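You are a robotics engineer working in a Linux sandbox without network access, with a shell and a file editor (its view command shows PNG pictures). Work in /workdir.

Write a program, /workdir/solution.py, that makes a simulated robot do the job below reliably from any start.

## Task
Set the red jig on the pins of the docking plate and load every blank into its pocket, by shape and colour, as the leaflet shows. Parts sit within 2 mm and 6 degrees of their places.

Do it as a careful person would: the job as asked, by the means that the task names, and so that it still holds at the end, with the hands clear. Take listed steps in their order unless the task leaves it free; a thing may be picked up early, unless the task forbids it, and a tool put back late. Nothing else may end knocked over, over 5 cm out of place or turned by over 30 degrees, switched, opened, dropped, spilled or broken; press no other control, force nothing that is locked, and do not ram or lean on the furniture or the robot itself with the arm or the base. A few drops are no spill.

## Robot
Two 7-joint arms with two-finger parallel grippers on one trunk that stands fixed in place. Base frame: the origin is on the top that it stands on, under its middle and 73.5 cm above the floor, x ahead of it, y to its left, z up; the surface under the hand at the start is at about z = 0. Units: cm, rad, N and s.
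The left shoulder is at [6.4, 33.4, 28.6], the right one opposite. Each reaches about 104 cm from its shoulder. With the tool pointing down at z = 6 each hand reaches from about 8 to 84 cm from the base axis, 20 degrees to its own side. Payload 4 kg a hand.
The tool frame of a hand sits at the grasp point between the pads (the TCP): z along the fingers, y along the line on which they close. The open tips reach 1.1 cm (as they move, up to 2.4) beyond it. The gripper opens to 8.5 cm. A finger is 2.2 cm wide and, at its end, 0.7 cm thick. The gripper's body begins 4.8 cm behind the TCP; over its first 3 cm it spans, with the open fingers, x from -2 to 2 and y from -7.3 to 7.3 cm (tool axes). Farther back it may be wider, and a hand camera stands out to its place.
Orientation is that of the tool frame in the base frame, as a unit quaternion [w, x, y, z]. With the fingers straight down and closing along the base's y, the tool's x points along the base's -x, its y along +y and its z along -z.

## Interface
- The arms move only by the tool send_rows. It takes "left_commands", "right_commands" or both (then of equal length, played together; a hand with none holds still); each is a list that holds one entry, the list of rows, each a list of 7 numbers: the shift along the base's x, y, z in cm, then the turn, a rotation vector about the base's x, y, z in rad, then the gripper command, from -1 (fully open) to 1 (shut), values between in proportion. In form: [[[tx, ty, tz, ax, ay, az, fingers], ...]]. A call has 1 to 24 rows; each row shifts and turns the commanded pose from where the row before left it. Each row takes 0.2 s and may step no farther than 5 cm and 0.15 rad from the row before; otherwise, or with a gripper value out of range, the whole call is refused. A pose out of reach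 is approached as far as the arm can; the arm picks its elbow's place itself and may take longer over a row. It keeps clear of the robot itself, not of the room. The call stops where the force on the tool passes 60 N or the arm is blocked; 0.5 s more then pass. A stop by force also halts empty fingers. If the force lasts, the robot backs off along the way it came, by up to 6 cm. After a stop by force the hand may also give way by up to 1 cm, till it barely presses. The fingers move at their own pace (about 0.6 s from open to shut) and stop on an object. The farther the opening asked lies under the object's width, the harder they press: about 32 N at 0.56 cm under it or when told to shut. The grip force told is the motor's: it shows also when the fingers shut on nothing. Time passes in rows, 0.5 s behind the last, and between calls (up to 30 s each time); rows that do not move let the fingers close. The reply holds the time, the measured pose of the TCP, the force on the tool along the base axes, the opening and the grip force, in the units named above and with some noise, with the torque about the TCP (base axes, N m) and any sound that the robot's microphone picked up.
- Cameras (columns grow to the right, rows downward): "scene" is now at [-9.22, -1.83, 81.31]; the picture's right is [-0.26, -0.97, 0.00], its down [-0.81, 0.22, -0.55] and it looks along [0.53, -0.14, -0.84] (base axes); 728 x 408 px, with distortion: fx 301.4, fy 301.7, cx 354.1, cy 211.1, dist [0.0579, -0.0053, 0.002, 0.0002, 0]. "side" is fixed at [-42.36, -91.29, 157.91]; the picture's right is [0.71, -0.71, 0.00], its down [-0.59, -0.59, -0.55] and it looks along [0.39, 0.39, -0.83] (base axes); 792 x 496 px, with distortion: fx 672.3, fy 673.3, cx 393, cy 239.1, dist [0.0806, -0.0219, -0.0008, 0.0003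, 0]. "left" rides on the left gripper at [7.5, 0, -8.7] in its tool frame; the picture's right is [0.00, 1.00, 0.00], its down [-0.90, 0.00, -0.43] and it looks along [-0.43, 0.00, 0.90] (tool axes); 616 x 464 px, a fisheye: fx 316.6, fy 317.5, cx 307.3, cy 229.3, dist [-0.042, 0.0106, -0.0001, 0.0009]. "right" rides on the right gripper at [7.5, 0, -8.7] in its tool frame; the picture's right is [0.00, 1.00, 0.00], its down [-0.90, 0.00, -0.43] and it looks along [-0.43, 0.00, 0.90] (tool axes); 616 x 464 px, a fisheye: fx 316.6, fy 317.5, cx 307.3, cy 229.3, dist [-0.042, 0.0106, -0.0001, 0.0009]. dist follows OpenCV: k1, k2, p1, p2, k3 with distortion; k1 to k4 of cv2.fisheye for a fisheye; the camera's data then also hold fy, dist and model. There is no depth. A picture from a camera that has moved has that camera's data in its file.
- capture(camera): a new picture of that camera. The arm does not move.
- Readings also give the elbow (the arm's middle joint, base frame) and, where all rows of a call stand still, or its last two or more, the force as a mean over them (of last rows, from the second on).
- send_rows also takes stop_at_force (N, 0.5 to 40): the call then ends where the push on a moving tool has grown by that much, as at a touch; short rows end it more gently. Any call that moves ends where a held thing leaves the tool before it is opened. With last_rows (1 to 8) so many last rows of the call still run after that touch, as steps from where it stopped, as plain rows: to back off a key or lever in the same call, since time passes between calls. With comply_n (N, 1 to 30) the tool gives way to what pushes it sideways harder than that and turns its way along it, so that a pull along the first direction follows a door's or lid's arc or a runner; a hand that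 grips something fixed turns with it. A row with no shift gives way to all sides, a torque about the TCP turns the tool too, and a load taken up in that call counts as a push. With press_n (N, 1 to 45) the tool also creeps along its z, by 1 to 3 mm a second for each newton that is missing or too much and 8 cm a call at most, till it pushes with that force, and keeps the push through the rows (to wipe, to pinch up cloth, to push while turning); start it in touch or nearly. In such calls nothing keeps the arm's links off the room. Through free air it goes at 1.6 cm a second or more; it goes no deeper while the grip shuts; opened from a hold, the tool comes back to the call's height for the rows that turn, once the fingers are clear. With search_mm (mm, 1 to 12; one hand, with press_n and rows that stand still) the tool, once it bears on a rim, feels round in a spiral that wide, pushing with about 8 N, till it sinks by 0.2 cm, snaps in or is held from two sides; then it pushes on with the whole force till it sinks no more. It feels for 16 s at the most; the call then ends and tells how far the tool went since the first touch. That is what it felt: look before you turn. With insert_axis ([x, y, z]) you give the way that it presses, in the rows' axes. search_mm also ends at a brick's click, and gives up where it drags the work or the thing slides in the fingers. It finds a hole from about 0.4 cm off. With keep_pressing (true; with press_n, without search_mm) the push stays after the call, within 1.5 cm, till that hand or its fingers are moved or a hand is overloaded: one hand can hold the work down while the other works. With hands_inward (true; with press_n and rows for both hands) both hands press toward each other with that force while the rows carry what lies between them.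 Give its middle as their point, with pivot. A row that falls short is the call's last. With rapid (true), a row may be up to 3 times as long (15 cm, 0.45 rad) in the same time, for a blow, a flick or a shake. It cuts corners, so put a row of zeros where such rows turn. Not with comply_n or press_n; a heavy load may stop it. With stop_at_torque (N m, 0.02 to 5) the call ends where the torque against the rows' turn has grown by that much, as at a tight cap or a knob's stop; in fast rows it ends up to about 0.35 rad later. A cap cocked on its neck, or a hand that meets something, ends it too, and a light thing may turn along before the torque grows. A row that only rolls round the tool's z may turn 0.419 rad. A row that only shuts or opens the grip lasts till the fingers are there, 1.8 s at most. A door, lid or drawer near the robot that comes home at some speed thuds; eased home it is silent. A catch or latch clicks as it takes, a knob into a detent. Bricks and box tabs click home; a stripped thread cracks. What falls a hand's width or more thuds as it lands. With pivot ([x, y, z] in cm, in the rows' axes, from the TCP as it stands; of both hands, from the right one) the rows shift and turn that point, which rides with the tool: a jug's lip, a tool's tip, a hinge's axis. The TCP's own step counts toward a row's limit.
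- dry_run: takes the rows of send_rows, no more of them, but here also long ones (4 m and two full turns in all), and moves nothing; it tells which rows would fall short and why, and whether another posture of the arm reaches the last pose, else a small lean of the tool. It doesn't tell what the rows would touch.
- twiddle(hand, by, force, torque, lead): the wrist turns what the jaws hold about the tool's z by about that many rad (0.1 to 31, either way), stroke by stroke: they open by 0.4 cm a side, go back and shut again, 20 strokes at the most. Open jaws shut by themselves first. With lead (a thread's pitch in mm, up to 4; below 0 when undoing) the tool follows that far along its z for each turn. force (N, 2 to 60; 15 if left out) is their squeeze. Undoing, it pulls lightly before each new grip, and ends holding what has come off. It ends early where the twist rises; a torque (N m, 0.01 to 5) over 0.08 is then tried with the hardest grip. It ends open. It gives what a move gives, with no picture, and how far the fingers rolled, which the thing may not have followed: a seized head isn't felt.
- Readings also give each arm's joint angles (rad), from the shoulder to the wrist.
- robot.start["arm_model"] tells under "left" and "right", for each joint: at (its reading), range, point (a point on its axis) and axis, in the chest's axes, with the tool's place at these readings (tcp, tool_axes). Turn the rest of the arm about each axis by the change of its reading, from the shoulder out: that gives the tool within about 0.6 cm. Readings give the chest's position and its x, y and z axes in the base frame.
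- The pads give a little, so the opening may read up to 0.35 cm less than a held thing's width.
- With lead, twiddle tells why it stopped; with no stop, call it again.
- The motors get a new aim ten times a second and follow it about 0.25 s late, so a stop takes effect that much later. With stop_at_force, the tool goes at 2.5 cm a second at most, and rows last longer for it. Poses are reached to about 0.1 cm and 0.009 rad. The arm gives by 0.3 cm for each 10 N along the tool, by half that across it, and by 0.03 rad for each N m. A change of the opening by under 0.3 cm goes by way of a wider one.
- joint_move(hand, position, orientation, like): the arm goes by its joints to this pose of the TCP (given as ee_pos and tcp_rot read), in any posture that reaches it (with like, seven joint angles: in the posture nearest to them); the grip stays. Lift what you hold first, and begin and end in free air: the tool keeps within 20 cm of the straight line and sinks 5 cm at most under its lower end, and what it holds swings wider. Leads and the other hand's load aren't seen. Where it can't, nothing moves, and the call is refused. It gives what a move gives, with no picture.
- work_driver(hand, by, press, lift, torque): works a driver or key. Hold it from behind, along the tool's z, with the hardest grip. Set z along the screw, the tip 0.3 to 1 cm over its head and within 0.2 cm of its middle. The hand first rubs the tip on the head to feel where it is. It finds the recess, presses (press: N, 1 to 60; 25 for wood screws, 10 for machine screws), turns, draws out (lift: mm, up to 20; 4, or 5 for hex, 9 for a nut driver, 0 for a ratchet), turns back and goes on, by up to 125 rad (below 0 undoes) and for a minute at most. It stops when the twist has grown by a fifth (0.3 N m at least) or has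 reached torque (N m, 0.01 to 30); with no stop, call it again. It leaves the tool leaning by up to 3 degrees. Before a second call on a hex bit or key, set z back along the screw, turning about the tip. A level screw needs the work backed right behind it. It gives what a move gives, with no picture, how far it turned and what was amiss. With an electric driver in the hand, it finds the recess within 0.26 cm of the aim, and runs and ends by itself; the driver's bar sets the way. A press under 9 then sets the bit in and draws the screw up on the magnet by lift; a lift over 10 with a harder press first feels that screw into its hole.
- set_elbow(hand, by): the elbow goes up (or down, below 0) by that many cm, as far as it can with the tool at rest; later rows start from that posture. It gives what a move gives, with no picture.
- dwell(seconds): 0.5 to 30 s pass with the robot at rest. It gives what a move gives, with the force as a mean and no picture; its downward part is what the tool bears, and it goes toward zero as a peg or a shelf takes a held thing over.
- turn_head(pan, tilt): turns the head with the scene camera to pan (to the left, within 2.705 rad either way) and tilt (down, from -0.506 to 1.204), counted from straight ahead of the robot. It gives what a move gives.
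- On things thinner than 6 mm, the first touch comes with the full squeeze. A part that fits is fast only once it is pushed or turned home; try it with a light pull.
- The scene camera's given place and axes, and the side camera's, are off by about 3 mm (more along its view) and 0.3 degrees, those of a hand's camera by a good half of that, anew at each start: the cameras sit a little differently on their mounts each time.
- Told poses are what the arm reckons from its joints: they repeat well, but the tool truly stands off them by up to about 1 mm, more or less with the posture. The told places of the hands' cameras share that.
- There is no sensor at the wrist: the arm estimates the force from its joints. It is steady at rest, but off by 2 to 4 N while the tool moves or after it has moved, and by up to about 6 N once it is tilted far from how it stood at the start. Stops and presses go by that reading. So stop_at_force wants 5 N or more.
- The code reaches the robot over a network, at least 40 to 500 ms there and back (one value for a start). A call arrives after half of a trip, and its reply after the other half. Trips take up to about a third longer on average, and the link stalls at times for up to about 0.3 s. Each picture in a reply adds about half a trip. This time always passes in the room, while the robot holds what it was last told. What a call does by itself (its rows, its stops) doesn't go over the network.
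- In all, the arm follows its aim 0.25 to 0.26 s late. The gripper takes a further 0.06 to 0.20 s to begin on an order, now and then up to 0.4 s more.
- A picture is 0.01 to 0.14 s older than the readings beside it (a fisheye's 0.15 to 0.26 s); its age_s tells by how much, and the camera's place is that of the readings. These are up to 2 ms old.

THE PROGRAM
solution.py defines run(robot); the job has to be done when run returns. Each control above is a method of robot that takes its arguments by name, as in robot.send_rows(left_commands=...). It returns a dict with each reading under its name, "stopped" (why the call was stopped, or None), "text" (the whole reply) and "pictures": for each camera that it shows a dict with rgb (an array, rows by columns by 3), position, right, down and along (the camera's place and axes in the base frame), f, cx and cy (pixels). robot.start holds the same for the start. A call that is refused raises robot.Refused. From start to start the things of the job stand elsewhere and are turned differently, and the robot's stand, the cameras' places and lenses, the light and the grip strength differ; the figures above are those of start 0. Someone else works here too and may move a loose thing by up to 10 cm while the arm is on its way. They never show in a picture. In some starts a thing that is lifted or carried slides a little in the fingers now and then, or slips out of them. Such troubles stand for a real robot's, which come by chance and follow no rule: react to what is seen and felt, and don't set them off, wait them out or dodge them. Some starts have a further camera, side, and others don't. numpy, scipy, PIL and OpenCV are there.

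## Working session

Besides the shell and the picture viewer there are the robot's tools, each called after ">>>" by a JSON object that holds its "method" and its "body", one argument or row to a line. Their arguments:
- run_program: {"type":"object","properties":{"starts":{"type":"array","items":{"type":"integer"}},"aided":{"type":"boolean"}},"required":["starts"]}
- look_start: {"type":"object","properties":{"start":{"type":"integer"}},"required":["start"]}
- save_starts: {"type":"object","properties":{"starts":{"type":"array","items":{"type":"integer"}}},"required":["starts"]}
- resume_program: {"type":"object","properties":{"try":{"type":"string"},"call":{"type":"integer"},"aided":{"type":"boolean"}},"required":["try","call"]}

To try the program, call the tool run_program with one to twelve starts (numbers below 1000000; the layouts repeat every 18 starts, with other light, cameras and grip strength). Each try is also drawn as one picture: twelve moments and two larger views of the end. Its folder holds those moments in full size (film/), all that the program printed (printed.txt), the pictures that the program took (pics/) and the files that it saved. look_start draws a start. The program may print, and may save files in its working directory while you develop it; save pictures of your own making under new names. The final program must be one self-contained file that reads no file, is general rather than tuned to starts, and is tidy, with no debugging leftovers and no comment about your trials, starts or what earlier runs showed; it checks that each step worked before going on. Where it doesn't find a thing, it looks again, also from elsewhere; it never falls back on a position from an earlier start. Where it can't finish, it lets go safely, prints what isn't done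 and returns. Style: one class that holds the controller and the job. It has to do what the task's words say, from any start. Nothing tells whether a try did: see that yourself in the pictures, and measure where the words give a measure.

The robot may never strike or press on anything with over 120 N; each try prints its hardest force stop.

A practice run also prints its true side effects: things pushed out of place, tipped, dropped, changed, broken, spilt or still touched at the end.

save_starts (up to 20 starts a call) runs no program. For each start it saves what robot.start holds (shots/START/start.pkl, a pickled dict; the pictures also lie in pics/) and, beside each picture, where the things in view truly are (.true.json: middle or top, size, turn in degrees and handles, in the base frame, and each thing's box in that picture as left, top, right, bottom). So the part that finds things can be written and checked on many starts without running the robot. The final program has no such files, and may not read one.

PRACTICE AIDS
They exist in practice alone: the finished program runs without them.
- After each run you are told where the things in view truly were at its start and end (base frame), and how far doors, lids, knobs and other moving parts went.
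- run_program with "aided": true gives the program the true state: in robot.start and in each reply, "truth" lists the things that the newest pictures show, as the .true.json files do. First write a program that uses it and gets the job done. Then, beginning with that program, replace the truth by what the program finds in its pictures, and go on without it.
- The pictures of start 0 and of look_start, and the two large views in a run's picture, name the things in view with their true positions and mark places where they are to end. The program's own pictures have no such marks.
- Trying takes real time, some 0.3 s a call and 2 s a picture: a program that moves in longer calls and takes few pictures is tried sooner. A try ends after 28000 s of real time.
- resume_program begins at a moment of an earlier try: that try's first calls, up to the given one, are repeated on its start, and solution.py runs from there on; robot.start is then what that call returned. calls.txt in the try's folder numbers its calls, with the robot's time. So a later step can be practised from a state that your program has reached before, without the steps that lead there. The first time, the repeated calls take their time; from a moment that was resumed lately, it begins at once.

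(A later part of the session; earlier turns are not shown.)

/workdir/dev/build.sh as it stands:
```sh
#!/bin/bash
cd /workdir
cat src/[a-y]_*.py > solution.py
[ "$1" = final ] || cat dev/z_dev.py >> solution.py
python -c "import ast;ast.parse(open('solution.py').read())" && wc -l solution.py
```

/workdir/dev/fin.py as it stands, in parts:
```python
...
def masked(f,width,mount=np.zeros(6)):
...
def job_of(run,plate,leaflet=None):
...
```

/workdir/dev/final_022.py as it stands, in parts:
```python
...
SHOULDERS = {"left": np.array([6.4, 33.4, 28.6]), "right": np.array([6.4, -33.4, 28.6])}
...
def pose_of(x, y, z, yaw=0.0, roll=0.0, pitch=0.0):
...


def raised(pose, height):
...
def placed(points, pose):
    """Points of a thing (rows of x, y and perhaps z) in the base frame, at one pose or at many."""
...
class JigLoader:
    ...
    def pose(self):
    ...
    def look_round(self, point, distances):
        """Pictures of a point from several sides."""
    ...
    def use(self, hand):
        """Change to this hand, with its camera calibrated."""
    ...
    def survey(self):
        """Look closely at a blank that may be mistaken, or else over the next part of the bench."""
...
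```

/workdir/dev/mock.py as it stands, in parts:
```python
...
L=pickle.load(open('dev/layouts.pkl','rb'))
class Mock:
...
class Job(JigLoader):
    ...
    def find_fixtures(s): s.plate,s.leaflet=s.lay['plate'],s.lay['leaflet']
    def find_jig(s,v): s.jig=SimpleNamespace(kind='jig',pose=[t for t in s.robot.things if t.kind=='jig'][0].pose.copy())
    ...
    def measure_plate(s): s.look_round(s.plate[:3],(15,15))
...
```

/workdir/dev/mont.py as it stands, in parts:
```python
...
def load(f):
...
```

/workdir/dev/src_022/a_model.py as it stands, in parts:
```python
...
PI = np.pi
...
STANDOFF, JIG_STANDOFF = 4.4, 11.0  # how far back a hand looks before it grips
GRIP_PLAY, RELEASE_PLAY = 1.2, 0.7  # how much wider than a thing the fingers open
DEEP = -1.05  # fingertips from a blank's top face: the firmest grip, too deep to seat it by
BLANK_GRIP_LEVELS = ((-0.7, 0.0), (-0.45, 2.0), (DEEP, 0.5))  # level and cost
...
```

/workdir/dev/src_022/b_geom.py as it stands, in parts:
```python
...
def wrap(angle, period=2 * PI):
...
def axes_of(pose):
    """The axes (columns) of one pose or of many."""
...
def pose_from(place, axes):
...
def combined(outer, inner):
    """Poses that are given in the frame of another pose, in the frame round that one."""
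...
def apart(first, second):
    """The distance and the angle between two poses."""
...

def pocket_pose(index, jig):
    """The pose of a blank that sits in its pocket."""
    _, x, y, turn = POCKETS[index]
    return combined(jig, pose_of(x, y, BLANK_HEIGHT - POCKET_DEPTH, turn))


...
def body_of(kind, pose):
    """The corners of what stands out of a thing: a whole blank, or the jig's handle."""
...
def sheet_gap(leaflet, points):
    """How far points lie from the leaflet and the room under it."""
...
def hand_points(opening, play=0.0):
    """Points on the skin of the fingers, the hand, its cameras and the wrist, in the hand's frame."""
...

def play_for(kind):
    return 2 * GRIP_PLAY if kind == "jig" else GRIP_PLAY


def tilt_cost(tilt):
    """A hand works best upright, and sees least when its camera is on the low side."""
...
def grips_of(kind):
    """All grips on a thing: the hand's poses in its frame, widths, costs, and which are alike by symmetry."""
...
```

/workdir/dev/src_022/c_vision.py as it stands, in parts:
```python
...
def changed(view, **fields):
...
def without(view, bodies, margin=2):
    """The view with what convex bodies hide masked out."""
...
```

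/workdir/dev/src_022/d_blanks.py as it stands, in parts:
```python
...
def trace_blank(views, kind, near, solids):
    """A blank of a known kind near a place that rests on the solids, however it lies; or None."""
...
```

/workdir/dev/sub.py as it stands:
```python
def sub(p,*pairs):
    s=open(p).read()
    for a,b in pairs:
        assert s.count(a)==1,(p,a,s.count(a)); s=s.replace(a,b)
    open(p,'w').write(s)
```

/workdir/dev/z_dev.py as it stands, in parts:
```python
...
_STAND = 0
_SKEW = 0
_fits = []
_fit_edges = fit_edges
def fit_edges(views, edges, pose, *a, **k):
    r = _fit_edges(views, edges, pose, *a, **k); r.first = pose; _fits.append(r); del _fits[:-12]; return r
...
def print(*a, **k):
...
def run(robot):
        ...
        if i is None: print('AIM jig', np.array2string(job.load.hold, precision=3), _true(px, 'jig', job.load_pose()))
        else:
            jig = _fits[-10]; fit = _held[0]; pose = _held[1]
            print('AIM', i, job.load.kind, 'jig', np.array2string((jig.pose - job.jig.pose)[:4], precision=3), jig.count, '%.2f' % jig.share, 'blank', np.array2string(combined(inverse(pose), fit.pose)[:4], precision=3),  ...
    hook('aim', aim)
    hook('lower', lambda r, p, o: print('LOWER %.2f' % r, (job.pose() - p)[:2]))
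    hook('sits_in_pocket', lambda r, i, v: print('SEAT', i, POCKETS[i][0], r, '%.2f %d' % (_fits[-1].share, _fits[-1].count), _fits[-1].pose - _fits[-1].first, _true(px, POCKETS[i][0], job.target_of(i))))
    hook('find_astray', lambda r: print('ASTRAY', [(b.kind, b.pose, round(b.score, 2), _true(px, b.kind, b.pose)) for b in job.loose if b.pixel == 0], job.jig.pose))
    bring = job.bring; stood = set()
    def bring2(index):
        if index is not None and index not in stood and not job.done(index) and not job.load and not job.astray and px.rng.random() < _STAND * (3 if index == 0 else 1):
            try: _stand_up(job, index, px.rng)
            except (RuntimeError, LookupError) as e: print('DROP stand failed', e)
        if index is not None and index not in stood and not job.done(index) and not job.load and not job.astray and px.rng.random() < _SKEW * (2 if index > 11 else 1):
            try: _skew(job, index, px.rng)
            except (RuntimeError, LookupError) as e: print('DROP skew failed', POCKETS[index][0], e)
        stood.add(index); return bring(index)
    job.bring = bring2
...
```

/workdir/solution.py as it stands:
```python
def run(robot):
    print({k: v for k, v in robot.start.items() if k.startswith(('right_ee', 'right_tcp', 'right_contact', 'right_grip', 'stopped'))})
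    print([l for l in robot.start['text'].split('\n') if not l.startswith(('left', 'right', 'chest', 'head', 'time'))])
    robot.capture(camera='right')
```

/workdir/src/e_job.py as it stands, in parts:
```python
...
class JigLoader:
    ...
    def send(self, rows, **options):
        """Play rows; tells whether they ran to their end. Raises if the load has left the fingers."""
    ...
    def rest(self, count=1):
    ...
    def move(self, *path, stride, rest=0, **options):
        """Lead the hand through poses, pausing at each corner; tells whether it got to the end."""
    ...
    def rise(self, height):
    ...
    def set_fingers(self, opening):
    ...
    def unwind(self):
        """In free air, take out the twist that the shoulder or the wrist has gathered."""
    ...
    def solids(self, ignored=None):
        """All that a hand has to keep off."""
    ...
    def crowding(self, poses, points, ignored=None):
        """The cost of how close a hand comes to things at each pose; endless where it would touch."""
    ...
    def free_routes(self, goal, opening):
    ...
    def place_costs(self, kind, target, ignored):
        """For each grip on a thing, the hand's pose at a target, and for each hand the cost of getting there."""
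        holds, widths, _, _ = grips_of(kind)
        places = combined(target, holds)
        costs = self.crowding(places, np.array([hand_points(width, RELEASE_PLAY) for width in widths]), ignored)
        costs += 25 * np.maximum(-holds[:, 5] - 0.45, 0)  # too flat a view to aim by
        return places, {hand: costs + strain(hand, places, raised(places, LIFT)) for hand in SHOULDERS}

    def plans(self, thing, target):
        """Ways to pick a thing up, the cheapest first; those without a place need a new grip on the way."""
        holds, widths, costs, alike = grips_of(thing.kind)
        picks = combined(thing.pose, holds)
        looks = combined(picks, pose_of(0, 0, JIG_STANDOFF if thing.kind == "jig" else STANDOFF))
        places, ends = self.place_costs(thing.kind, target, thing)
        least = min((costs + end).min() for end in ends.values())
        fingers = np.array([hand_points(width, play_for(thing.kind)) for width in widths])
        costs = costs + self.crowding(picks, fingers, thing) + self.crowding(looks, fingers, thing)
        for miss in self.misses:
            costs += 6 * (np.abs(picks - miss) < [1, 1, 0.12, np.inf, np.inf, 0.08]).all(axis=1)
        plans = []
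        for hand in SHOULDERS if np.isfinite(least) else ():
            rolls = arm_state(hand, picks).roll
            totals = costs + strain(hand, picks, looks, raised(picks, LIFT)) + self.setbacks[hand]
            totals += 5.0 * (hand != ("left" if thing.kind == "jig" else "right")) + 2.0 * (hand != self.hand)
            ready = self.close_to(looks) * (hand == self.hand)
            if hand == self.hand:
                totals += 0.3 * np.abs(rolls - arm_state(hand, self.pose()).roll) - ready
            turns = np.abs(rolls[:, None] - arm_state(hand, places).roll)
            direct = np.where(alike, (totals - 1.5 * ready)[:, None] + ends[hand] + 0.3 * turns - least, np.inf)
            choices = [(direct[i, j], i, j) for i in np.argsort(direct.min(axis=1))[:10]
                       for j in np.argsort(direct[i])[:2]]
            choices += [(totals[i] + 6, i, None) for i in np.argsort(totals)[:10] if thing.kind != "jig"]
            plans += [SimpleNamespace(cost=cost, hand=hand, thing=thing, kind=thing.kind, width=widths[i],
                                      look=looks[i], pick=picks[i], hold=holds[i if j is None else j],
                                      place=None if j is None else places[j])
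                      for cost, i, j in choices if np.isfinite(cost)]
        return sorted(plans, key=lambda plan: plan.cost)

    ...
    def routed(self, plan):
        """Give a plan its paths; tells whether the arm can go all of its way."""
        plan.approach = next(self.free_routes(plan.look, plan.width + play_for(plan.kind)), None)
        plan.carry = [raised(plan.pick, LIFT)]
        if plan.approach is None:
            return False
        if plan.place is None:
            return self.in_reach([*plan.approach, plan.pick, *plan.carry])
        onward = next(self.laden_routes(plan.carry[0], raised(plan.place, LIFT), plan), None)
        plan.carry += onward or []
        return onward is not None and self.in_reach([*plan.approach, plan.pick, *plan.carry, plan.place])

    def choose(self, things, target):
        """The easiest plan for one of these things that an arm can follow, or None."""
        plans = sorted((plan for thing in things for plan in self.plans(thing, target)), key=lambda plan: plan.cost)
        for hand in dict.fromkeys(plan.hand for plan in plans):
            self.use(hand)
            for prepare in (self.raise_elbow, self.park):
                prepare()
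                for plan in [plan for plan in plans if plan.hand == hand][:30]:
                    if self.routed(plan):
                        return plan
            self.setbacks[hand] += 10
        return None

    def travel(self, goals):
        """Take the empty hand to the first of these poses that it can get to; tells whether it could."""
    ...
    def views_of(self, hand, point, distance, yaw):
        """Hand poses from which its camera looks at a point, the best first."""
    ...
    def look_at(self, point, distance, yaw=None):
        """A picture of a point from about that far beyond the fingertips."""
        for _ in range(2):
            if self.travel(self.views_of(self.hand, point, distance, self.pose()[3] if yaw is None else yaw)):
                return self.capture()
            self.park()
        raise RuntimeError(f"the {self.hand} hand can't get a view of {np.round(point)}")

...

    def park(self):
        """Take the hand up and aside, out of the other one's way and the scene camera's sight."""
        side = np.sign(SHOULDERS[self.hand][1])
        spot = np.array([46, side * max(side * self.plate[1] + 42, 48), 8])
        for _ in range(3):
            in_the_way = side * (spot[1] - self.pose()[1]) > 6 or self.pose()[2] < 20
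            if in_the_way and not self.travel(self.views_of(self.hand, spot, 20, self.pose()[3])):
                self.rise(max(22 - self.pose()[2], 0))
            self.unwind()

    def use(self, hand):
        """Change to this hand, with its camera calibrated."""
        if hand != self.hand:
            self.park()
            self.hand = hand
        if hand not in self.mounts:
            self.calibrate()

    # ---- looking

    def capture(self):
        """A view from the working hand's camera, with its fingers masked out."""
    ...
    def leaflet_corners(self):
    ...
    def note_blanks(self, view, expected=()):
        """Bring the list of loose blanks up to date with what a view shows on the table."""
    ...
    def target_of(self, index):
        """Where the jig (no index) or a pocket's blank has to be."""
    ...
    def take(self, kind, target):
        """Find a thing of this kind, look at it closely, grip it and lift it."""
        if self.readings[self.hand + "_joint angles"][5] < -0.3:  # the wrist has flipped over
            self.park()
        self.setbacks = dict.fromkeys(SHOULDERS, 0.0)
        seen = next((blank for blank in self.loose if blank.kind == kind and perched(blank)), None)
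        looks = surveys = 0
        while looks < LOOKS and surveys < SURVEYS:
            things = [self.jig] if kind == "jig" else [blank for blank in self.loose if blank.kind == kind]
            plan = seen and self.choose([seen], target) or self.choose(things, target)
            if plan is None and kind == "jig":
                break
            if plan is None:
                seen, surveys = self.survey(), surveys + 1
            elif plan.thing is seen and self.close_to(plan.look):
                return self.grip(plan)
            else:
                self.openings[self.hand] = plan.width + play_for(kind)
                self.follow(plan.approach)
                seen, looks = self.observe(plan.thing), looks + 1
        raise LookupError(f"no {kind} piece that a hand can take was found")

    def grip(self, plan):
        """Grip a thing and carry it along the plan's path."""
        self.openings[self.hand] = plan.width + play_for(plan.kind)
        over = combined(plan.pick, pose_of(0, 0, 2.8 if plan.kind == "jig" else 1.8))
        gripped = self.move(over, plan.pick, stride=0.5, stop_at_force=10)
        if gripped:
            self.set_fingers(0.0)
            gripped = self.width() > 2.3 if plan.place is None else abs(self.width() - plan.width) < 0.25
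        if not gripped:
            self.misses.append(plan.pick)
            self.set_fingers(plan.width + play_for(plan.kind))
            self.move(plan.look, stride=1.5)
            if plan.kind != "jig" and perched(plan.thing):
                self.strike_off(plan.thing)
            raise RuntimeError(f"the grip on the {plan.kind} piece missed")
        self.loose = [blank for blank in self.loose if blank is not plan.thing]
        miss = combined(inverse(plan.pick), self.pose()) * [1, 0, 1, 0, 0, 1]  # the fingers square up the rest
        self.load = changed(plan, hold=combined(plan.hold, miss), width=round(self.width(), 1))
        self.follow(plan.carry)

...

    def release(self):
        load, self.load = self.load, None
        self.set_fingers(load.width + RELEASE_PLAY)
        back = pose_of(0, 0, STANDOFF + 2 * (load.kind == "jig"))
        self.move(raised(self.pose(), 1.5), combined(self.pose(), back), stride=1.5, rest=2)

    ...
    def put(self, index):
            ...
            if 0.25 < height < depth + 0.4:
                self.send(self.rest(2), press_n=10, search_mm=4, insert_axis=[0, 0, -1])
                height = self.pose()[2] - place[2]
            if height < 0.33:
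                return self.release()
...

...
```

>>> {"method": "resume_program", "body": {
  "try": "022_start6011",
  "call": 136
}}

```text
start 6011: the program ran to its end; ended at 277 s after 1 calls; force stops 0; side effects: jig blank is still touched; picture: runs/025_start6011/film.png
truly, at the start (base frame, cm): red jig middle [29.6, 35.3, 1.7], turned 171.0 degrees; white name blank middle [42.0, -39.3, 0.7], turned 176.0 degrees; white name blank middle [13.4, -8.9, 0.7], turned 77.0 degrees; white name blank middle [60.0, -21.9, 0.7], turned -15.0 degrees; white name blank middle [48.2, -23.0, 0.7], turned -175.0 degrees; blue hexagon blank middle [48.5, -17.1, 0.7], turned -78.0 degrees; yellow hexagon blank middle [37.9, -27.6, 0.7], turned -51.0 degrees; yellow hexagon blank middle [15.1, -15.7, 0.7], turned -38.0 degrees; blue hexagon blank middle [53.9, -16.6, 0.7], turned 30.0 degrees; gold round blank middle [31.1, -22.6, 0.7], turned -64.0 degrees; black round blank middle [9.7, -25.2, 0.7], turned 52.0 degrees; gold round blank middle [31.9, -16.6, 0.7], turned 88.0 degrees; black round blank middle [22.6, -32.9, 0.7], turned 101.0 degrees; beech shield blank middle [42.0, -19.2, 0.7], turned -130.0 degrees; beech shield blank middle [26.9, -43.8, 0.7], turned 166.0 degrees; beech shield blank middle [35.9, -11.1, 0.7], turned -112.0 degrees
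truly, at the end (base frame, cm): red jig middle [36.0, 6.0, 2.5], turned -90.0 degrees; white name blank middle [44.2, 14.7, 1.9], turned -90.0 degrees; white name blank middle [44.2, -2.8, 1.9], turned 90.0 degrees; white name blank middle [44.2, 3.0, 1.9], turned 90.0 degrees; white name blank middle [44.2, 8.9, 1.9], turned -90.0 degrees; blue hexagon blank middle [39.7, 14.6, 1.9], turned 30.0 degrees; yellow hexagon blank middle [39.6, 8.9, 1.9], turned -30.0 degrees; yellow hexagon blank middle [39.7, 3.1, 2.3], turned 30.0 degrees; blue hexagon blank middle [53.9, -16.6, 0.7], turned 30.0 degrees; gold round blank middle [31.1, -22.6, 0.7], turned -64.0 degrees; black round blank middle [9.7, -25.2, 0.7], turned 52.0 degrees; gold round blank middle [31.9, -16.6, 0.7], turned 88.0 degrees; black round blank middle [22.6, -32.9, 0.7], turned 101.0 degrees; beech shield blank middle [42.0, -19.2, 0.7], turned -130.0 degrees; beech shield blank middle [26.9, -43.8, 0.7], turned 166.0 degrees; beech shield blank middle [35.9, -11.1, 0.7], turned -112.0 degrees
{'stopped': "stopped in row 10 (right hand): the force on the tool changed by as much as was asked; the commanded pose now lies on the row's line, as far along as the tool got", 'right_ee_pos': [39.29, 3.38, 4.98], 'right_tcp_rot': [0.166, 0.251, 0.953, -0.044], 'right_contact_force': [1.6, -0.6, -0.3], 'right_grip_width': 2.81, 'right_grip_force': 29.6, 'stopped in row 10 (right hand)': "the force on the tool changed by as much as was asked; the commanded pose now lies on the row's line, as far along as the tool got"}
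["stopped in row 10 (right hand): the force on the tool changed by as much as was asked; the commanded pose now lies on the row's line, as far along as the tool got"]
```

>>> {"method": "resume_program", "body": {
  "try": "022_start6011",
  "call": 138
}}

```text
start 6011: the program ran to its end; ended at 296 s after 1 calls; force stops 0; side effects: none; picture: runs/026_start6011/film.png
truly, at the start (base frame, cm): red jig middle [29.6, 35.3, 1.7], turned 171.0 degrees; white name blank middle [42.0, -39.3, 0.7], turned 176.0 degrees; white name blank middle [13.4, -8.9, 0.7], turned 77.0 degrees; white name blank middle [60.0, -21.9, 0.7], turned -15.0 degrees; white name blank middle [48.2, -23.0, 0.7], turned -175.0 degrees; blue hexagon blank middle [48.5, -17.1, 0.7], turned -78.0 degrees; yellow hexagon blank middle [37.9, -27.6, 0.7], turned -51.0 degrees; yellow hexagon blank middle [15.1, -15.7, 0.7], turned -38.0 degrees; blue hexagon blank middle [53.9, -16.6, 0.7], turned 30.0 degrees; gold round blank middle [31.1, -22.6, 0.7], turned -64.0 degrees; black round blank middle [9.7, -25.2, 0.7], turned 52.0 degrees; gold round blank middle [31.9, -16.6, 0.7], turned 88.0 degrees; black round blank middle [22.6, -32.9, 0.7], turned 101.0 degrees; beech shield blank middle [42.0, -19.2, 0.7], turned -130.0 degrees; beech shield blank middle [26.9, -43.8, 0.7], turned 166.0 degrees; beech shield blank middle [35.9, -11.1, 0.7], turned -112.0 degrees
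truly, at the end (base frame, cm): red jig middle [36.0, 6.0, 2.5], turned -90.0 degrees; white name blank middle [44.2, 14.7, 1.9], turned -90.0 degrees; white name blank middle [44.2, -2.8, 1.9], turned 90.0 degrees; white name blank middle [44.2, 3.0, 1.9], turned 90.0 degrees; white name blank middle [44.2, 8.9, 1.9], turned -90.0 degrees; blue hexagon blank middle [39.6, 14.6, 1.9], turned 30.0 degrees; yellow hexagon blank middle [39.6, 8.9, 1.9], turned -30.0 degrees; yellow hexagon blank middle [39.6, 3.0, 1.9], turned 30.0 degrees; blue hexagon blank middle [53.9, -16.6, 0.7], turned 30.0 degrees; gold round blank middle [31.1, -22.6, 0.7], turned -64.0 degrees; black round blank middle [9.7, -25.2, 0.7], turned 52.0 degrees; gold round blank middle [31.9, -16.6, 0.7], turned 88.0 degrees; black round blank middle [22.6, -32.9, 0.7], turned 101.0 degrees; beech shield blank middle [42.0, -19.2, 0.7], turned -130.0 degrees; beech shield blank middle [26.9, -43.8, 0.7], turned 166.0 degrees; beech shield blank middle [35.9, -11.1, 0.7], turned -112.0 degrees
{'stopped': None, 'right_ee_pos': [39.17, 3.28, 4.55], 'right_tcp_rot': [0.169, 0.25, 0.953, -0.032], 'right_contact_force': [2.8, 0.4, 0.4], 'right_grip_width': 3.48, 'right_grip_force': 0.1}
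[]
```

>>> {"method": "resume_program", "body": {
  "try": "022_start6011",
  "call": 139
}}

```text
start 6011: the program ran to its end; ended at 298 s after 1 calls; force stops 0; side effects: none; picture: runs/027_start6011/film.png
truly, at the start (base frame, cm): red jig middle [29.6, 35.3, 1.7], turned 171.0 degrees; white name blank middle [42.0, -39.3, 0.7], turned 176.0 degrees; white name blank middle [13.4, -8.9, 0.7], turned 77.0 degrees; white name blank middle [60.0, -21.9, 0.7], turned -15.0 degrees; white name blank middle [48.2, -23.0, 0.7], turned -175.0 degrees; blue hexagon blank middle [48.5, -17.1, 0.7], turned -78.0 degrees; yellow hexagon blank middle [37.9, -27.6, 0.7], turned -51.0 degrees; yellow hexagon blank middle [15.1, -15.7, 0.7], turned -38.0 degrees; blue hexagon blank middle [53.9, -16.6, 0.7], turned 30.0 degrees; gold round blank middle [31.1, -22.6, 0.7], turned -64.0 degrees; black round blank middle [9.7, -25.2, 0.7], turned 52.0 degrees; gold round blank middle [31.9, -16.6, 0.7], turned 88.0 degrees; black round blank middle [22.6, -32.9, 0.7], turned 101.0 degrees; beech shield blank middle [42.0, -19.2, 0.7], turned -130.0 degrees; beech shield blank middle [26.9, -43.8, 0.7], turned 166.0 degrees; beech shield blank middle [35.9, -11.1, 0.7], turned -112.0 degrees
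truly, at the end (base frame, cm): red jig middle [36.0, 6.0, 2.5], turned -90.0 degrees; white name blank middle [44.2, 14.7, 1.9], turned -90.0 degrees; white name blank middle [44.2, -2.8, 1.9], turned 90.0 degrees; white name blank middle [44.2, 3.0, 1.9], turned 90.0 degrees; white name blank middle [44.2, 8.9, 1.9], turned -90.0 degrees; blue hexagon blank middle [39.6, 14.6, 1.9], turned 30.0 degrees; yellow hexagon blank middle [39.6, 8.9, 1.9], turned -30.0 degrees; yellow hexagon blank middle [39.5, 3.2, 2.4], turned 39.0 degrees; blue hexagon blank middle [53.9, -16.6, 0.7], turned 30.0 degrees; gold round blank middle [31.1, -22.6, 0.7], turned -64.0 degrees; black round blank middle [9.7, -25.2, 0.7], turned 52.0 degrees; gold round blank middle [31.9, -16.6, 0.7], turned 88.0 degrees; black round blank middle [22.6, -32.9, 0.7], turned 101.0 degrees; beech shield blank middle [42.0, -19.2, 0.7], turned -130.0 degrees; beech shield blank middle [26.9, -43.8, 0.7], turned 166.0 degrees; beech shield blank middle [35.9, -11.1, 0.7], turned -112.0 degrees
{'stopped': None, 'right_ee_pos': [37.42, 3.19, 8.01], 'right_tcp_rot': [0.165, 0.247, 0.954, -0.042], 'right_contact_force': [1.3, -0.3, -1.1], 'right_grip_width': 3.48, 'right_grip_force': 0.1}
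[]
```

```bash
cd /workdir && cp dev/final_022.py solution.py && cat > dev/t27.py <<'E'
"""First moves of both hands from jittered start poses."""
from mock import *
import io,contextlib
rng=np.random.default_rng(int(sys.argv[1])); bad=0; n=0; t0=time.time()
for k in map(int,sys.argv[3:]):
  for rep in range(int(sys.argv[2])):
    lay=dict(L[k]); d=pose_of(*rng.uniform(-1,1,2),0); lay['plate']=lay['plate']+d; lay['leaflet']=lay['leaflet']+d
    R=Mock(lay,0)
    for h in SHOULDERS: R.start[h+'_ee_pos']=R.r[h+'_ee_pos']=list(np.array(R.r[h+'_ee_pos'])+rng.uniform(-4,4,3))
    J=Job(R,lay); R.job=J; J.find_fixtures(); J.find_jig(0); n+=1
    try:
        J.use('left'); J.measure_plate(); J.jig.pose=raised(J.plate,1.0); J.use('right'); J.survey(); J.look_round(J.jig.pose[:3],(13,13,13))
        for _ in range(3):
            J.look_round(placed([(rng.uniform(-14,40),rng.uniform(-20,10))],J.plate)[0]*[1,1,0]+[0,0,2],(10,10,10))
    except RuntimeError as e: bad+=1; print(k,e,J.pose(),flush=True)
print('bad',bad,'of',n,'%.0f s'%(time.time()-t0))
E
nproc; (python dev/t27.py 1 12 9 0 & python dev/t27.py 2 3 1 2 3 4 5 6 7 8 & python dev/t27.py 3 3 10 11 12 13 14 15 16 17 & wait) 2>&1 | tail -30
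```

```text
2
bad 0 of 24 81 s
bad 0 of 24 82 s
bad 0 of 24 82 s
```

```bash
cd /workdir && python - <<'E'
import pickle,glob,json,numpy as np,re
rows=[]
for f in glob.glob('shots/*/start.pkl'):
    n=int(f.split('/')[1]); s=pickle.load(open(f,'rb'))
    rows.append((n%18,n,s['left_ee_pos'],s['right_ee_pos'],s['right_tcp_rot']))
for r in sorted(rows):
    if r[0] in (0,9,11,12,15,4): print(*r)
for f in sorted(glob.glob('runs/0*_start*/pics/000_right.json')):
    n=int(re.search(r'start(\d+)',f).group(1))
    if n%18==9: print(n,json.load(open(f))['position'])
E
```

```text
0 0 [37.61, -0.6, 24.19] [42.04, -64.23, 24.87] [0.001, -0.001, 1.0, 0.0]
0 18 [45.34, -7.56, 35.16] [40.03, -58.4, 34.75] [0.001, 0.0, 1.0, 0.0]
0 108 [37.52, -2.64, 27.18] [39.4, -48.71, 33.07] [0.0, -0.001, 1.0, 0.001]
0 200016 [53.48, -9.56, 25.19] [49.41, -52.22, 30.63] [0.001, 0.0, 1.0, 0.0]
4 4 [44.47, 11.6, 29.4] [42.52, -17.52, 30.9] [0.001, 0.0, 1.0, 0.001]
4 112 [42.93, 16.42, 32.18] [48.27, -24.99, 30.34] [0.0, 0.0, 1.0, 0.0]
9 9 [54.15, -4.3, 31.27] [6.44, -80.18, 25.91] [0.0, 0.0, 1.0, 0.0]
9 27 [54.32, -1.24, 28.11] [6.5, -80.12, 26.2] [0.001, 0.0, 1.0, 0.0]
9 117 [37.56, -1.81, 34.99] [6.42, -80.12, 27.14] [0.0, 0.001, 1.0, -0.001]
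9 6003 [53.88, -7.27, 29.47] [6.16, -67.66, 32.92] [0.0, 0.0, 1.0, -0.001]
9 999999 [37.39, -3.91, 32.9] [6.47, -80.19, 28.29] [0.0, 0.0, 1.0, -0.001]
11 11 [53.82, 7.61, 29.42] [46.79, -27.58, 34.07] [0.002, -0.001, 1.0, 0.0]
11 101 [44.38, 12.0, 30.02] [56.45, -37.73, 24.44] [0.0, 0.0, 1.0, 0.0]
11 119 [45.55, 6.19, 24.46] [42.72, -33.59, 30.06] [0.0, 0.001, 1.0, 0.001]
12 12 [53.79, 7.64, 28.9] [44.78, -30.75, 30.21] [0.0, 0.0, 1.0, 0.0]
12 102 [44.79, 10.3, 24.23] [51.73, -34.27, 25.44] [0.0, 0.0, 1.0, 0.0]
12 123456 [43.66, 14.4, 29.94] [46.79, -27.68, 35.13] [0.001, 0.0, 1.0, 0.0]
15 15 [54.17, -4.67, 33.73] [43.51, -57.61, 30.46] [0.0, 0.0, 1.0, 0.0]
15 105 [37.22, -5.59, 26.4] [38.03, -43.53, 33.33] [0.0, 0.0, 1.0, 0.0]
9 [-0.99, -80.07, 34.7]
9 [-0.99, -80.07, 34.7]
2007 [-1.05, -80.23, 37.65]
4005 [-0.87, -80.14, 38.89]
6003 [-1.33, -67.52, 41.71]
```

```bash
cd /workdir && python - <<'E'
import sys; sys.path.insert(0,'dev')
from sub import sub
sub('dev/t27.py',('''    for h in SHOULDERS: R.start[h+'_ee_pos']=R.r[h+'_ee_pos']=list(np.array(R.r[h+'_ee_pos'])+rng.uniform(-4,4,3))
''','''    for h in SHOULDERS:
        for _ in range(200):
            p=np.array(lay['start'][h+'_ee_pos'])+rng.uniform(-1,1,3)*[12,16,0]; p[2]=rng.uniform(24,36)
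            if sheet_gap(lay['leaflet'],placed(hand_points(8.5),pose_of(*p-[0,0,TIP]))).min()>1 and np.linalg.norm((p-SHOULDERS[h])[:2])>26: break
        R.start[h+'_ee_pos']=R.r[h+'_ee_pos']=list(p)
'''))
E
(python dev/t27.py 1 20 9 0 15 & python dev/t27.py 2 4 1 2 3 4 5 6 7 8 10 11 12 13 14 16 17 & wait) 2>&1 | cut -c1-150 | tail -30
```

```text
9 the right hand can't get a view of [ 28. -24.   2.] [ -3.75 -65.37  30.92  -0.     0.     0.  ]
9 the right hand can't get a view of [ 27. -24.   2.] [ -1.75 -65.72  27.75  -0.     0.     0.  ]
9 the left hand can't get a view of [24.  9.  1.] [65.35 -5.64 22.3  -0.    0.    0.  ]
bad 0 of 60 123 s
bad 3 of 60 141 s
```

```bash
cd /workdir && python - <<'E'
import sys; sys.path.insert(0,'dev')
from sub import sub
sub('src/a_model.py',
('''GRIP_PLAY, RELEASE_PLAY = 1.2, 0.7  # how much wider than a thing the fingers open
''','''GRIP_PLAY, TIGHT_PLAY = 1.2, 0.7  # how much wider than a thing the fingers open, with and without room
GIVE = np.array([0.015, 0.015, 0.0])  # how far the arm gives sideways for each newton
'''))
sub('src/b_geom.py',
('''def play_for(kind):
    return 2 * GRIP_PLAY if kind == "jig" else GRIP_PLAY


''',''),
('''def pocket_pose(index, jig):''','''def levelled(pose):
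    """A level pose by which to grip a leaning blank with the hand upright."""
    lean = np.hypot(*axes_of(pose)[:2, 2])
    if axes_of(pose)[2, 2] < 0.8:
        return pose
    return pose_of(*placed([(0, 0, -0.45)], pose)[0, :2], pose[2] - 0.7 * lean, pose[3])


def pocket_pose(index, jig):'''))
sub('src/e_job.py',
('hand_points(width, RELEASE_PLAY)','hand_points(width, TIGHT_PLAY)'),
('self.set_fingers(load.width + RELEASE_PLAY)','self.set_fingers(load.width + TIGHT_PLAY)'),
('''    def plans(self, thing, target):
        """Ways to pick a thing up, the cheapest first; those without a place need a new grip on the way."""
        holds, widths, costs, alike = grips_of(thing.kind)
        picks = combined(thing.pose, holds)
''','''    def plans(self, thing, target, tight=False):
        """Ways to pick a thing up, the cheapest first; those without a place need a new grip on the way.

        Tight ones open the fingers less and ignore a lean; they only get a blank out of a narrow spot.
        """
        holds, widths, costs, alike = grips_of(thing.kind)
        play = TIGHT_PLAY if tight else 2 * GRIP_PLAY if thing.kind == "jig" else GRIP_PLAY
        picks = combined(levelled(thing.pose) if tight else thing.pose, holds)
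'''),
('hand_points(width, play_for(thing.kind))','hand_points(width, play)'),
('''                       for j in np.argsort(direct[i])[:2]]
''','''                       for j in np.argsort(direct[i])[:2] if not tight]
'''),
('''                                      look=looks[i], pick=picks[i], hold=holds[i if j is None else j],
                                      place=None if j is None else places[j])
''','''                                      opening=widths[i] + play, look=looks[i], pick=picks[i],
                                      hold=holds[i if j is None else j], place=None if j is None else places[j])
'''),
('next(self.free_routes(plan.look, plan.width + play_for(plan.kind)), None)','next(self.free_routes(plan.look, plan.opening), None)'),
('''        plans = sorted((plan for thing in things for plan in self.plans(thing, target)), key=lambda plan: plan.cost)
''','''        plans = [plan for thing in things for plan in self.plans(thing, target) or self.plans(thing, target, True)]
        plans.sort(key=lambda plan: plan.cost)
'''),
('for prepare in (self.raise_elbow, self.park):','for prepare in (self.raise_elbow, self.withdraw):'),
('''                return self.capture()
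            self.park()
''','''                return self.capture()
            self.withdraw()
'''),
('''    def park(self):
        """Take the hand up and aside, out of the other one's way and the scene camera's sight."""
        side = np.sign(SHOULDERS[self.hand][1])
        spot = np.array([46, side * max(side * self.plate[1] + 42, 48), 8])
        for _ in range(3):
            in_the_way = side * (spot[1] - self.pose()[1]) > 6 or self.pose()[2] < 20
            if in_the_way and not self.travel(self.views_of(self.hand, spot, 20, self.pose()[3])):
                self.rise(max(22 - self.pose()[2], 0))
            self.unwind()
''','''    def park(self):
        """Take the hand up and aside, out of the other one's way and the scene camera's sight."""
        side = np.sign(SHOULDERS[self.hand][1])
        spot = np.array([46, side * max(side * self.plate[1] + 42, 48), 8])
        for _ in range(3):
            in_the_way = side * (spot[1] - self.pose()[1]) > 6 or self.pose()[2] < 20
            if in_the_way and not self.travel(self.views_of(self.hand, spot, 20, self.pose()[3])):
                self.rise(max(22 - self.pose()[2], 0))
            self.unwind()

    def withdraw(self):
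        """Where no way leads on, take the hand upright into the open, with the arm in the middle of its range."""
        self.rise(max(12 - self.pose()[2], 0))
        shoulder, here = SHOULDERS[self.hand], self.pose()
        goals = np.array([pose_of(*shoulder[:2] + 40 * np.array([np.cos(way), np.sin(way)]), 22, way + PI)
                          for way in np.linspace(-1.2, 1.2, 7)])
        goals = goals[sheet_gap(self.leaflet, goals[:, :3]) > 12]
        if not self.travel(goals[np.argsort(np.linalg.norm(goals[:, :2] - here[:2], axis=1))]):
            self.park()
        self.unwind()
'''),
('''                self.openings[self.hand] = plan.width + play_for(kind)
''','''                self.openings[self.hand] = plan.opening
'''),
('''        self.openings[self.hand] = plan.width + play_for(plan.kind)
''','''        self.openings[self.hand] = plan.opening
'''),
('self.set_fingers(plan.width + play_for(plan.kind))','self.set_fingers(plan.opening)'),
('''                self.send(self.rest(2), press_n=10, search_mm=4, insert_axis=[0, 0, -1])
                height = self.pose()[2] - place[2]
''','''                height = self.feel_for_hole() - place[2]
'''),
('''    def release(self):''','''    def feel_for_hole(self):
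        """Search round with the load on the rim, then ease off the side load; tells the hand's height."""
        self.send(self.rest(2), press_n=10, search_mm=4, insert_axis=[0, 0, -1])
        self.move(self.pose() + pose_of(*GIVE * self.readings[self.hand + "_contact_force"]), stride=0.3, rest=1)
        return self.pose()[2]

    def release(self):'''))
E
grep -n "play_for\|RELEASE_PLAY" src/*.py dev/z_dev.py dev/mock.py; awk 'length>120{print FILENAME": "FNR": "length}' src/*.py
(python dev/t27.py 1 20 9 0 15 & python dev/t27.py 5 40 9 & wait) 2>&1 | cut -c1-150 | tail -30
```

```text
9 the left hand can't get a view of [24.  9.  1.] [ 64.68 -19.58  25.95  -0.     0.     0.  ]
9 the left hand can't get a view of [24.  9.  1.] [ 64.85 -14.23  25.87  -0.     0.     0.  ]
9 the left hand can't get a view of [24.  9.  1.] [ 63.58 -15.3   24.29  -0.     0.     0.  ]
bad 1 of 60 142 s
bad 2 of 40 147 s
```

```bash
cd /workdir && python - <<'E'
import sys; sys.path.insert(0,'dev')
from sub import sub
sub('src/e_job.py',
('''        self.rise(max(12 - self.pose()[2], 0))
        shoulder, here = SHOULDERS[self.hand], self.pose()
        goals = np.array([pose_of(*shoulder[:2] + 40 * np.array([np.cos(way), np.sin(way)]), 22, way + PI)
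                          for way in np.linspace(-1.2, 1.2, 7)])
        goals = goals[sheet_gap(self.leaflet, goals[:, :3]) > 12]
        if not self.travel(goals[np.argsort(np.linalg.norm(goals[:, :2] - here[:2], axis=1))]):
            self.park()
        self.unwind()
''','''        goals = np.array([pose_of(*SHOULDERS[self.hand][:2] + 40 * np.array([np.cos(way), np.sin(way)]), 22, way + PI)
                          for way in np.linspace(-1.2, 1.2, 7)])
        free = self.crowding(goals, hand_points(FULL_OPENING, 2.0)) == 0
        goals = goals[free & (sheet_gap(self.leaflet, goals[:, :3]) > 12)]
        self.travel(sorted(goals, key=lambda goal: apart(goal, self.pose())[0]))
        self.unwind()
'''),
('for prepare in (self.raise_elbow, self.withdraw):','for prepare in (self.raise_elbow, self.withdraw, self.park):'),
('''        for _ in range(2):
            if self.travel(self.views_of(self.hand, point, distance, self.pose()[3] if yaw is None else yaw)):
                return self.capture()
            self.withdraw()
''','''        for prepare in (self.raise_elbow, self.withdraw, self.park):
            prepare()
            if self.travel(self.views_of(self.hand, point, distance, self.pose()[3] if yaw is None else yaw)):
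                return self.capture()
'''))
sub('src/b_geom.py',
('''    lean = np.hypot(*axes_of(pose)[:2, 2])
    if axes_of(pose)[2, 2] < 0.8:
        return pose
    return pose_of(*placed([(0, 0, -0.45)], pose)[0, :2], pose[2] - 0.7 * lean, pose[3])
''','''    x, y, z = axes_of(pose)[:, 2]
    return pose if z < 0.8 else pose_of(*pose[:3] - [0.45 * x, 0.45 * y, 0.7 * np.hypot(x, y)], pose[3])
'''))
sub('dev/t27.py',("[:2])>26: break","[:2])>26 and np.linalg.norm(p+[0,0,WRIST-TIP]-SHOULDERS[h])<72.5: break"))
E
cat > dev/t28.py <<'E'
"""Is there a plan for a blank that is cocked in its pocket?"""
from mock import *
from collections import Counter
rng=np.random.default_rng(int(sys.argv[1])); C=Counter(); N=Counter()
for n in (1,4,9,0,12):
    lay=L[n]; R=Mock(lay,0); J=Job(R,lay); R.job=J; J.find_fixtures()
    J.jig=SimpleNamespace(kind='jig',pose=raised(J.plate,1.0))
    for idx in range(15):
      for rep in range(3):
        kind=POCKETS[idx][0]; T=J.target_of(idx)
        J.seated={i:SimpleNamespace(kind=POCKETS[i][0],pose=J.target_of(i)) for i in range(idx if rep else 15) if i!=idx}
        a=rng.uniform(0,2*PI); t=rng.uniform(.1,.42); u=np.array([np.cos(a),np.sin(a),0])
        A=Rotation.from_rotvec(np.cross([0,0,1],u)*t).as_matrix()@axes_of(T+pose_of(0,0,0,rng.uniform(-.15,.15)))
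        p=pose_from(T[:3]+u*0.8*t+[0,0,1.2*t],A)
        b=SimpleNamespace(kind=kind,pose=p,score=1,pixel=0); J.loose=[b]
        P=J.plans(b,T); Q=P or J.plans(b,T,True)
        C['normal' if P else 'tight' if Q else 'none']+=1
        if not Q: N[idx]+=1; print(n,idx,rep,'lean %.2f toward %.0f'%(t,np.degrees(wrap(a-J.plate[3]))),flush=True)
print(C,N)
E
(python dev/t27.py 1 25 9 0 15 & python dev/t28.py 1 & wait) 2>&1 | cut -c1-150 | tail -30
```

```text
Counter({'normal': 225}) Counter()
bad 0 of 75 256 s
```

```bash
cd /workdir && cat > dev/t29.py <<'E'
from fin import *
L=pickle.load(open('dev/layouts.pkl','rb'))
J,P=job_of('022_start6011',pose_of(36,6,.8,-PI/2),L[17]['leaflet'])
J.readings=L[17]['start']
J.seated={i:SimpleNamespace(kind=POCKETS[i][0],pose=J.target_of(i)) for i in range(6)}
T=J.target_of(6); V=[masked(P[c],8.5,J.mount) for c in (145,148,151)]
screens=[J.leaflet_corners(),body_of('jig',J.jig.pose)]; W=[without(v,screens) for v in V]
b=trace_blank(W,'yellow',T,J.solids()); J.loose=[b]; print(b)
for v in V: J.note_blanks(v)
print([(x.kind,x.pose[:3].round(1)) for x in J.loose])
for tight in (False,True):
    Q=J.plans(b,T,tight); print(tight,len(Q),[(q.hand,round(q.cost,1),q.width,q.pick,q.place is not None) for q in Q[:3]])
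E
python dev/t29.py
```

```text
namespace(kind='yellow', pose=array([39.39,  3.07,  3.03,  0.75,  0.17, -0.32]), score=0.7168715163785404, pixel=0.0)
[('gold', array([ 32. , -16.5,   1.4])), ('beech', array([ 36. , -11. ,   1.4])), ('blue', array([ 53.9, -16.4,   1.4])), ('gold', array([ 31.2, -22.5,   1.4])), ('yellow', array([39.4,  3.1,  3. ]))]
False 0 []
True 20 [('right', np.float64(6.3), 2.8, array([39.44,  3.22,  2.07, -0.3 ,  0.  ,  0.  ]), False), ('right', np.float64(7.2), 2.8, array([39.44,  3.22,  2.07,  2.84,  0.  ,  0.  ]), False), ('right', np.float64(7.3), 2.8, array([39.2 ,  3.29,  2.26, -0.3 , -0.  ,  0.17]), False)]
```

```bash
cd /workdir && python - <<'E'
import sys; sys.path.insert(0,'dev')
from sub import sub
sub('dev/t28.py',('for idx in range(15):\n      for rep in range(3):','for idx in (5,6,9,10,1,13):\n      for rep in range(10):'),('rng.uniform(-.15,.15)','rng.uniform(-.3,.3)'),('u*0.8*t+','u*0.8*t+[*rng.uniform(-.15,.15,2),0]+'))
sub('dev/z_dev.py',
('_SKEW = 0\n','_SKEW = 0\n_AIM = 0\n_COCK = 0\n'),
('''    bring = job.bring; stood = set()
''','''    aim0 = job.aim; off = set()
    def aim2(index):
        place = aim0(index); job._index = index
        if index not in off and px.rng.random() < _AIM:
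            a = px.rng.uniform(0, 2 * PI); d = px.rng.uniform(0.12, 0.28); place = place + pose_of(d * np.cos(a), d * np.sin(a), 0); print('INJ aim', index, '%.2f' % d)
        off.add(index); return place
    job.aim = aim2
    release0 = job.release; cocked = set()
    def release2():
        i = getattr(job, '_index', None); job._index = None
        if i is not None and i not in cocked and px.rng.random() < _COCK * (3 if i in (5, 6, 9, 10) else 1):
            cocked.add(i); load, job.load = job.load, None; job.set_fingers(load.width + TIGHT_PLAY); side = px.rng.choice([-1, 1]) * px.rng.uniform(0.36, 0.44)
            job.move(combined(job.pose(), pose_of(0, side, 0)), stride=0.3); job.load = changed(load, width=load.width + TIGHT_PLAY)
            job.load = None; job.move(raised(job.pose(), 1.5), combined(job.pose(), pose_of(0, -side, STANDOFF)), stride=1.5, rest=2); print('DROP cock', i, load.kind); return
        return release0()
    job.release = release2
    bring = job.bring; stood = set()
'''))
E
(python dev/t28.py 1 & python dev/t28.py 2 & wait) | cut -c1-150 | tail; sed -i 's/^_AIM = .*/_AIM = 0.8/; s/^_COCK = .*/_COCK = 0/' dev/z_dev.py; dev/build.sh
```

```text
Counter({'normal': 293, 'tight': 7}) Counter()
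Counter({'normal': 292, 'tight': 8}) Counter()
1690 solution.py
```

>>> {"method": "run_program", "body": {
  "starts": [6003,6011]
}}

```text
start 6003: the program ran to its end; ended at 969 s after 425 calls; force stops 0; side effects: none; picture: runs/028_start6003/film.png
truly, at the start (base frame, cm): red jig middle [24.0, 8.8, 1.7], turned -62.0 degrees; white name blank middle [31.3, -71.8, 0.7], turned -97.0 degrees; white name blank middle [0.6, -40.7, 0.7], turned -59.0 degrees; white name blank middle [39.2, -46.6, 0.7], turned -87.0 degrees; white name blank middle [29.1, -62.2, 0.7], turned -142.0 degrees; blue hexagon blank middle [33.5, -43.6, 0.7], turned -82.0 degrees; yellow hexagon blank middle [3.1, -66.2, 0.7], turned -86.0 degrees; yellow hexagon blank middle [6.4, -53.0, 0.7], turned -37.0 degrees; blue hexagon blank middle [37.0, -60.0, 0.7], turned 132.0 degrees; gold round blank middle [19.5, -55.2, 0.7], turned 160.0 degrees; black round blank middle [13.5, -63.9, 0.7], turned -24.0 degrees; gold round blank middle [12.1, -27.6, 0.7], turned 0.0 degrees; black round blank middle [13.4, -58.4, 0.7], turned -125.0 degrees; beech shield blank middle [16.0, -42.2, 0.7], turned -138.0 degrees; beech shield blank middle [22.5, -71.6, 0.7], turned 83.0 degrees; beech shield blank middle [40.1, -41.4, 0.7], turned 9.0 degrees
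truly, at the end (base frame, cm): red jig middle [26.0, -24.0, 2.5], turned -90.0 degrees; white name blank middle [34.2, -26.9, 1.9], turned 90.0 degrees; white name blank middle [34.2, -32.7, 1.9], turned 90.0 degrees; white name blank middle [34.2, -21.1, 1.9], turned -90.0 degrees; white name blank middle [34.3, -15.3, 1.9], turned -90.0 degrees; blue hexagon blank middle [29.6, -15.3, 1.9], turned 30.0 degrees; yellow hexagon blank middle [29.6, -21.1, 1.9], turned 90.0 degrees; yellow hexagon blank middle [29.6, -26.9, 1.9], turned 29.0 degrees; blue hexagon blank middle [29.6, -32.7, 1.9], turned 90.0 degrees; gold round blank middle [22.4, -15.2, 1.9], turned -84.0 degrees; black round blank middle [22.3, -32.6, 1.9], turned 63.0 degrees; gold round blank middle [22.4, -26.9, 1.9], turned 0.0 degrees; black round blank middle [22.4, -21.1, 1.9], turned -26.0 degrees; beech shield blank middle [17.8, -27.0, 1.9], turned -91.0 degrees; beech shield blank middle [17.9, -15.2, 1.9], turned 90.0 degrees; beech shield blank middle [17.8, -21.1, 1.9], turned -90.0 degrees
Trying again: the yellow piece slipped out of the fingers.
Trying again: the yellow piece slipped out of the fingers.
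Trying again: the gold piece slipped out of the fingers.
Trying again: the black piece slipped out of the fingers.
Trying again: the black piece slipped out of the fingers.
The jig is docked and loaded.
REAL 1548 s, calls 425, cpu 115, mem 187 MB

start 6011: the program ran to its end; ended at 597 s after 303 calls; force stops 0; side effects: none; picture: runs/028_start6011/film.png
truly, at the start (base frame, cm): red jig middle [29.6, 35.3, 1.7], turned 171.0 degrees; white name blank middle [42.0, -39.3, 0.7], turned 176.0 degrees; white name blank middle [13.4, -8.9, 0.7], turned 77.0 degrees; white name blank middle [60.0, -21.9, 0.7], turned -15.0 degrees; white name blank middle [48.2, -23.0, 0.7], turned -175.0 degrees; blue hexagon blank middle [48.5, -17.1, 0.7], turned -78.0 degrees; yellow hexagon blank middle [37.9, -27.6, 0.7], turned -51.0 degrees; yellow hexagon blank middle [15.1, -15.7, 0.7], turned -38.0 degrees; blue hexagon blank middle [53.9, -16.6, 0.7], turned 30.0 degrees; gold round blank middle [31.1, -22.6, 0.7], turned -64.0 degrees; black round blank middle [9.7, -25.2, 0.7], turned 52.0 degrees; gold round blank middle [31.9, -16.6, 0.7], turned 88.0 degrees; black round blank middle [22.6, -32.9, 0.7], turned 101.0 degrees; beech shield blank middle [42.0, -19.2, 0.7], turned -130.0 degrees; beech shield blank middle [26.9, -43.8, 0.7], turned 166.0 degrees; beech shield blank middle [35.9, -11.1, 0.7], turned -112.0 degrees
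truly, at the end (base frame, cm): red jig middle [36.0, 6.0, 2.5], turned -90.0 degrees; white name blank middle [44.2, 14.7, 1.9], turned -90.0 degrees; white name blank middle [44.1, 3.1, 1.9], turned 90.0 degrees; white name blank middle [44.1, -2.8, 1.9], turned 90.0 degrees; white name blank middle [44.2, 8.8, 1.9], turned -90.0 degrees; blue hexagon blank middle [39.6, 14.7, 1.9], turned 30.0 degrees; yellow hexagon blank middle [39.6, 8.8, 1.9], turned -30.0 degrees; yellow hexagon blank middle [39.5, 3.1, 1.9], turned 90.0 degrees; blue hexagon blank middle [39.6, -2.8, 1.9], turned 31.0 degrees; gold round blank middle [32.3, 3.0, 1.9], turned -34.0 degrees; black round blank middle [32.3, -2.7, 1.9], turned -98.0 degrees; gold round blank middle [32.3, 14.7, 1.9], turned 118.0 degrees; black round blank middle [32.4, 8.8, 1.9], turned 100.0 degrees; beech shield blank middle [27.8, 8.8, 1.9], turned -90.0 degrees; beech shield blank middle [27.7, 14.7, 1.9], turned 90.0 degrees; beech shield blank middle [27.8, 3.0, 1.9], turned -90.0 degrees
Trying again: the white piece slipped out of the fingers.
The white blank of pocket 4 doesn't seem to sit right.
The jig is docked and loaded.
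REAL 1021 s, calls 303, cpu 58, mem 179 MB
```

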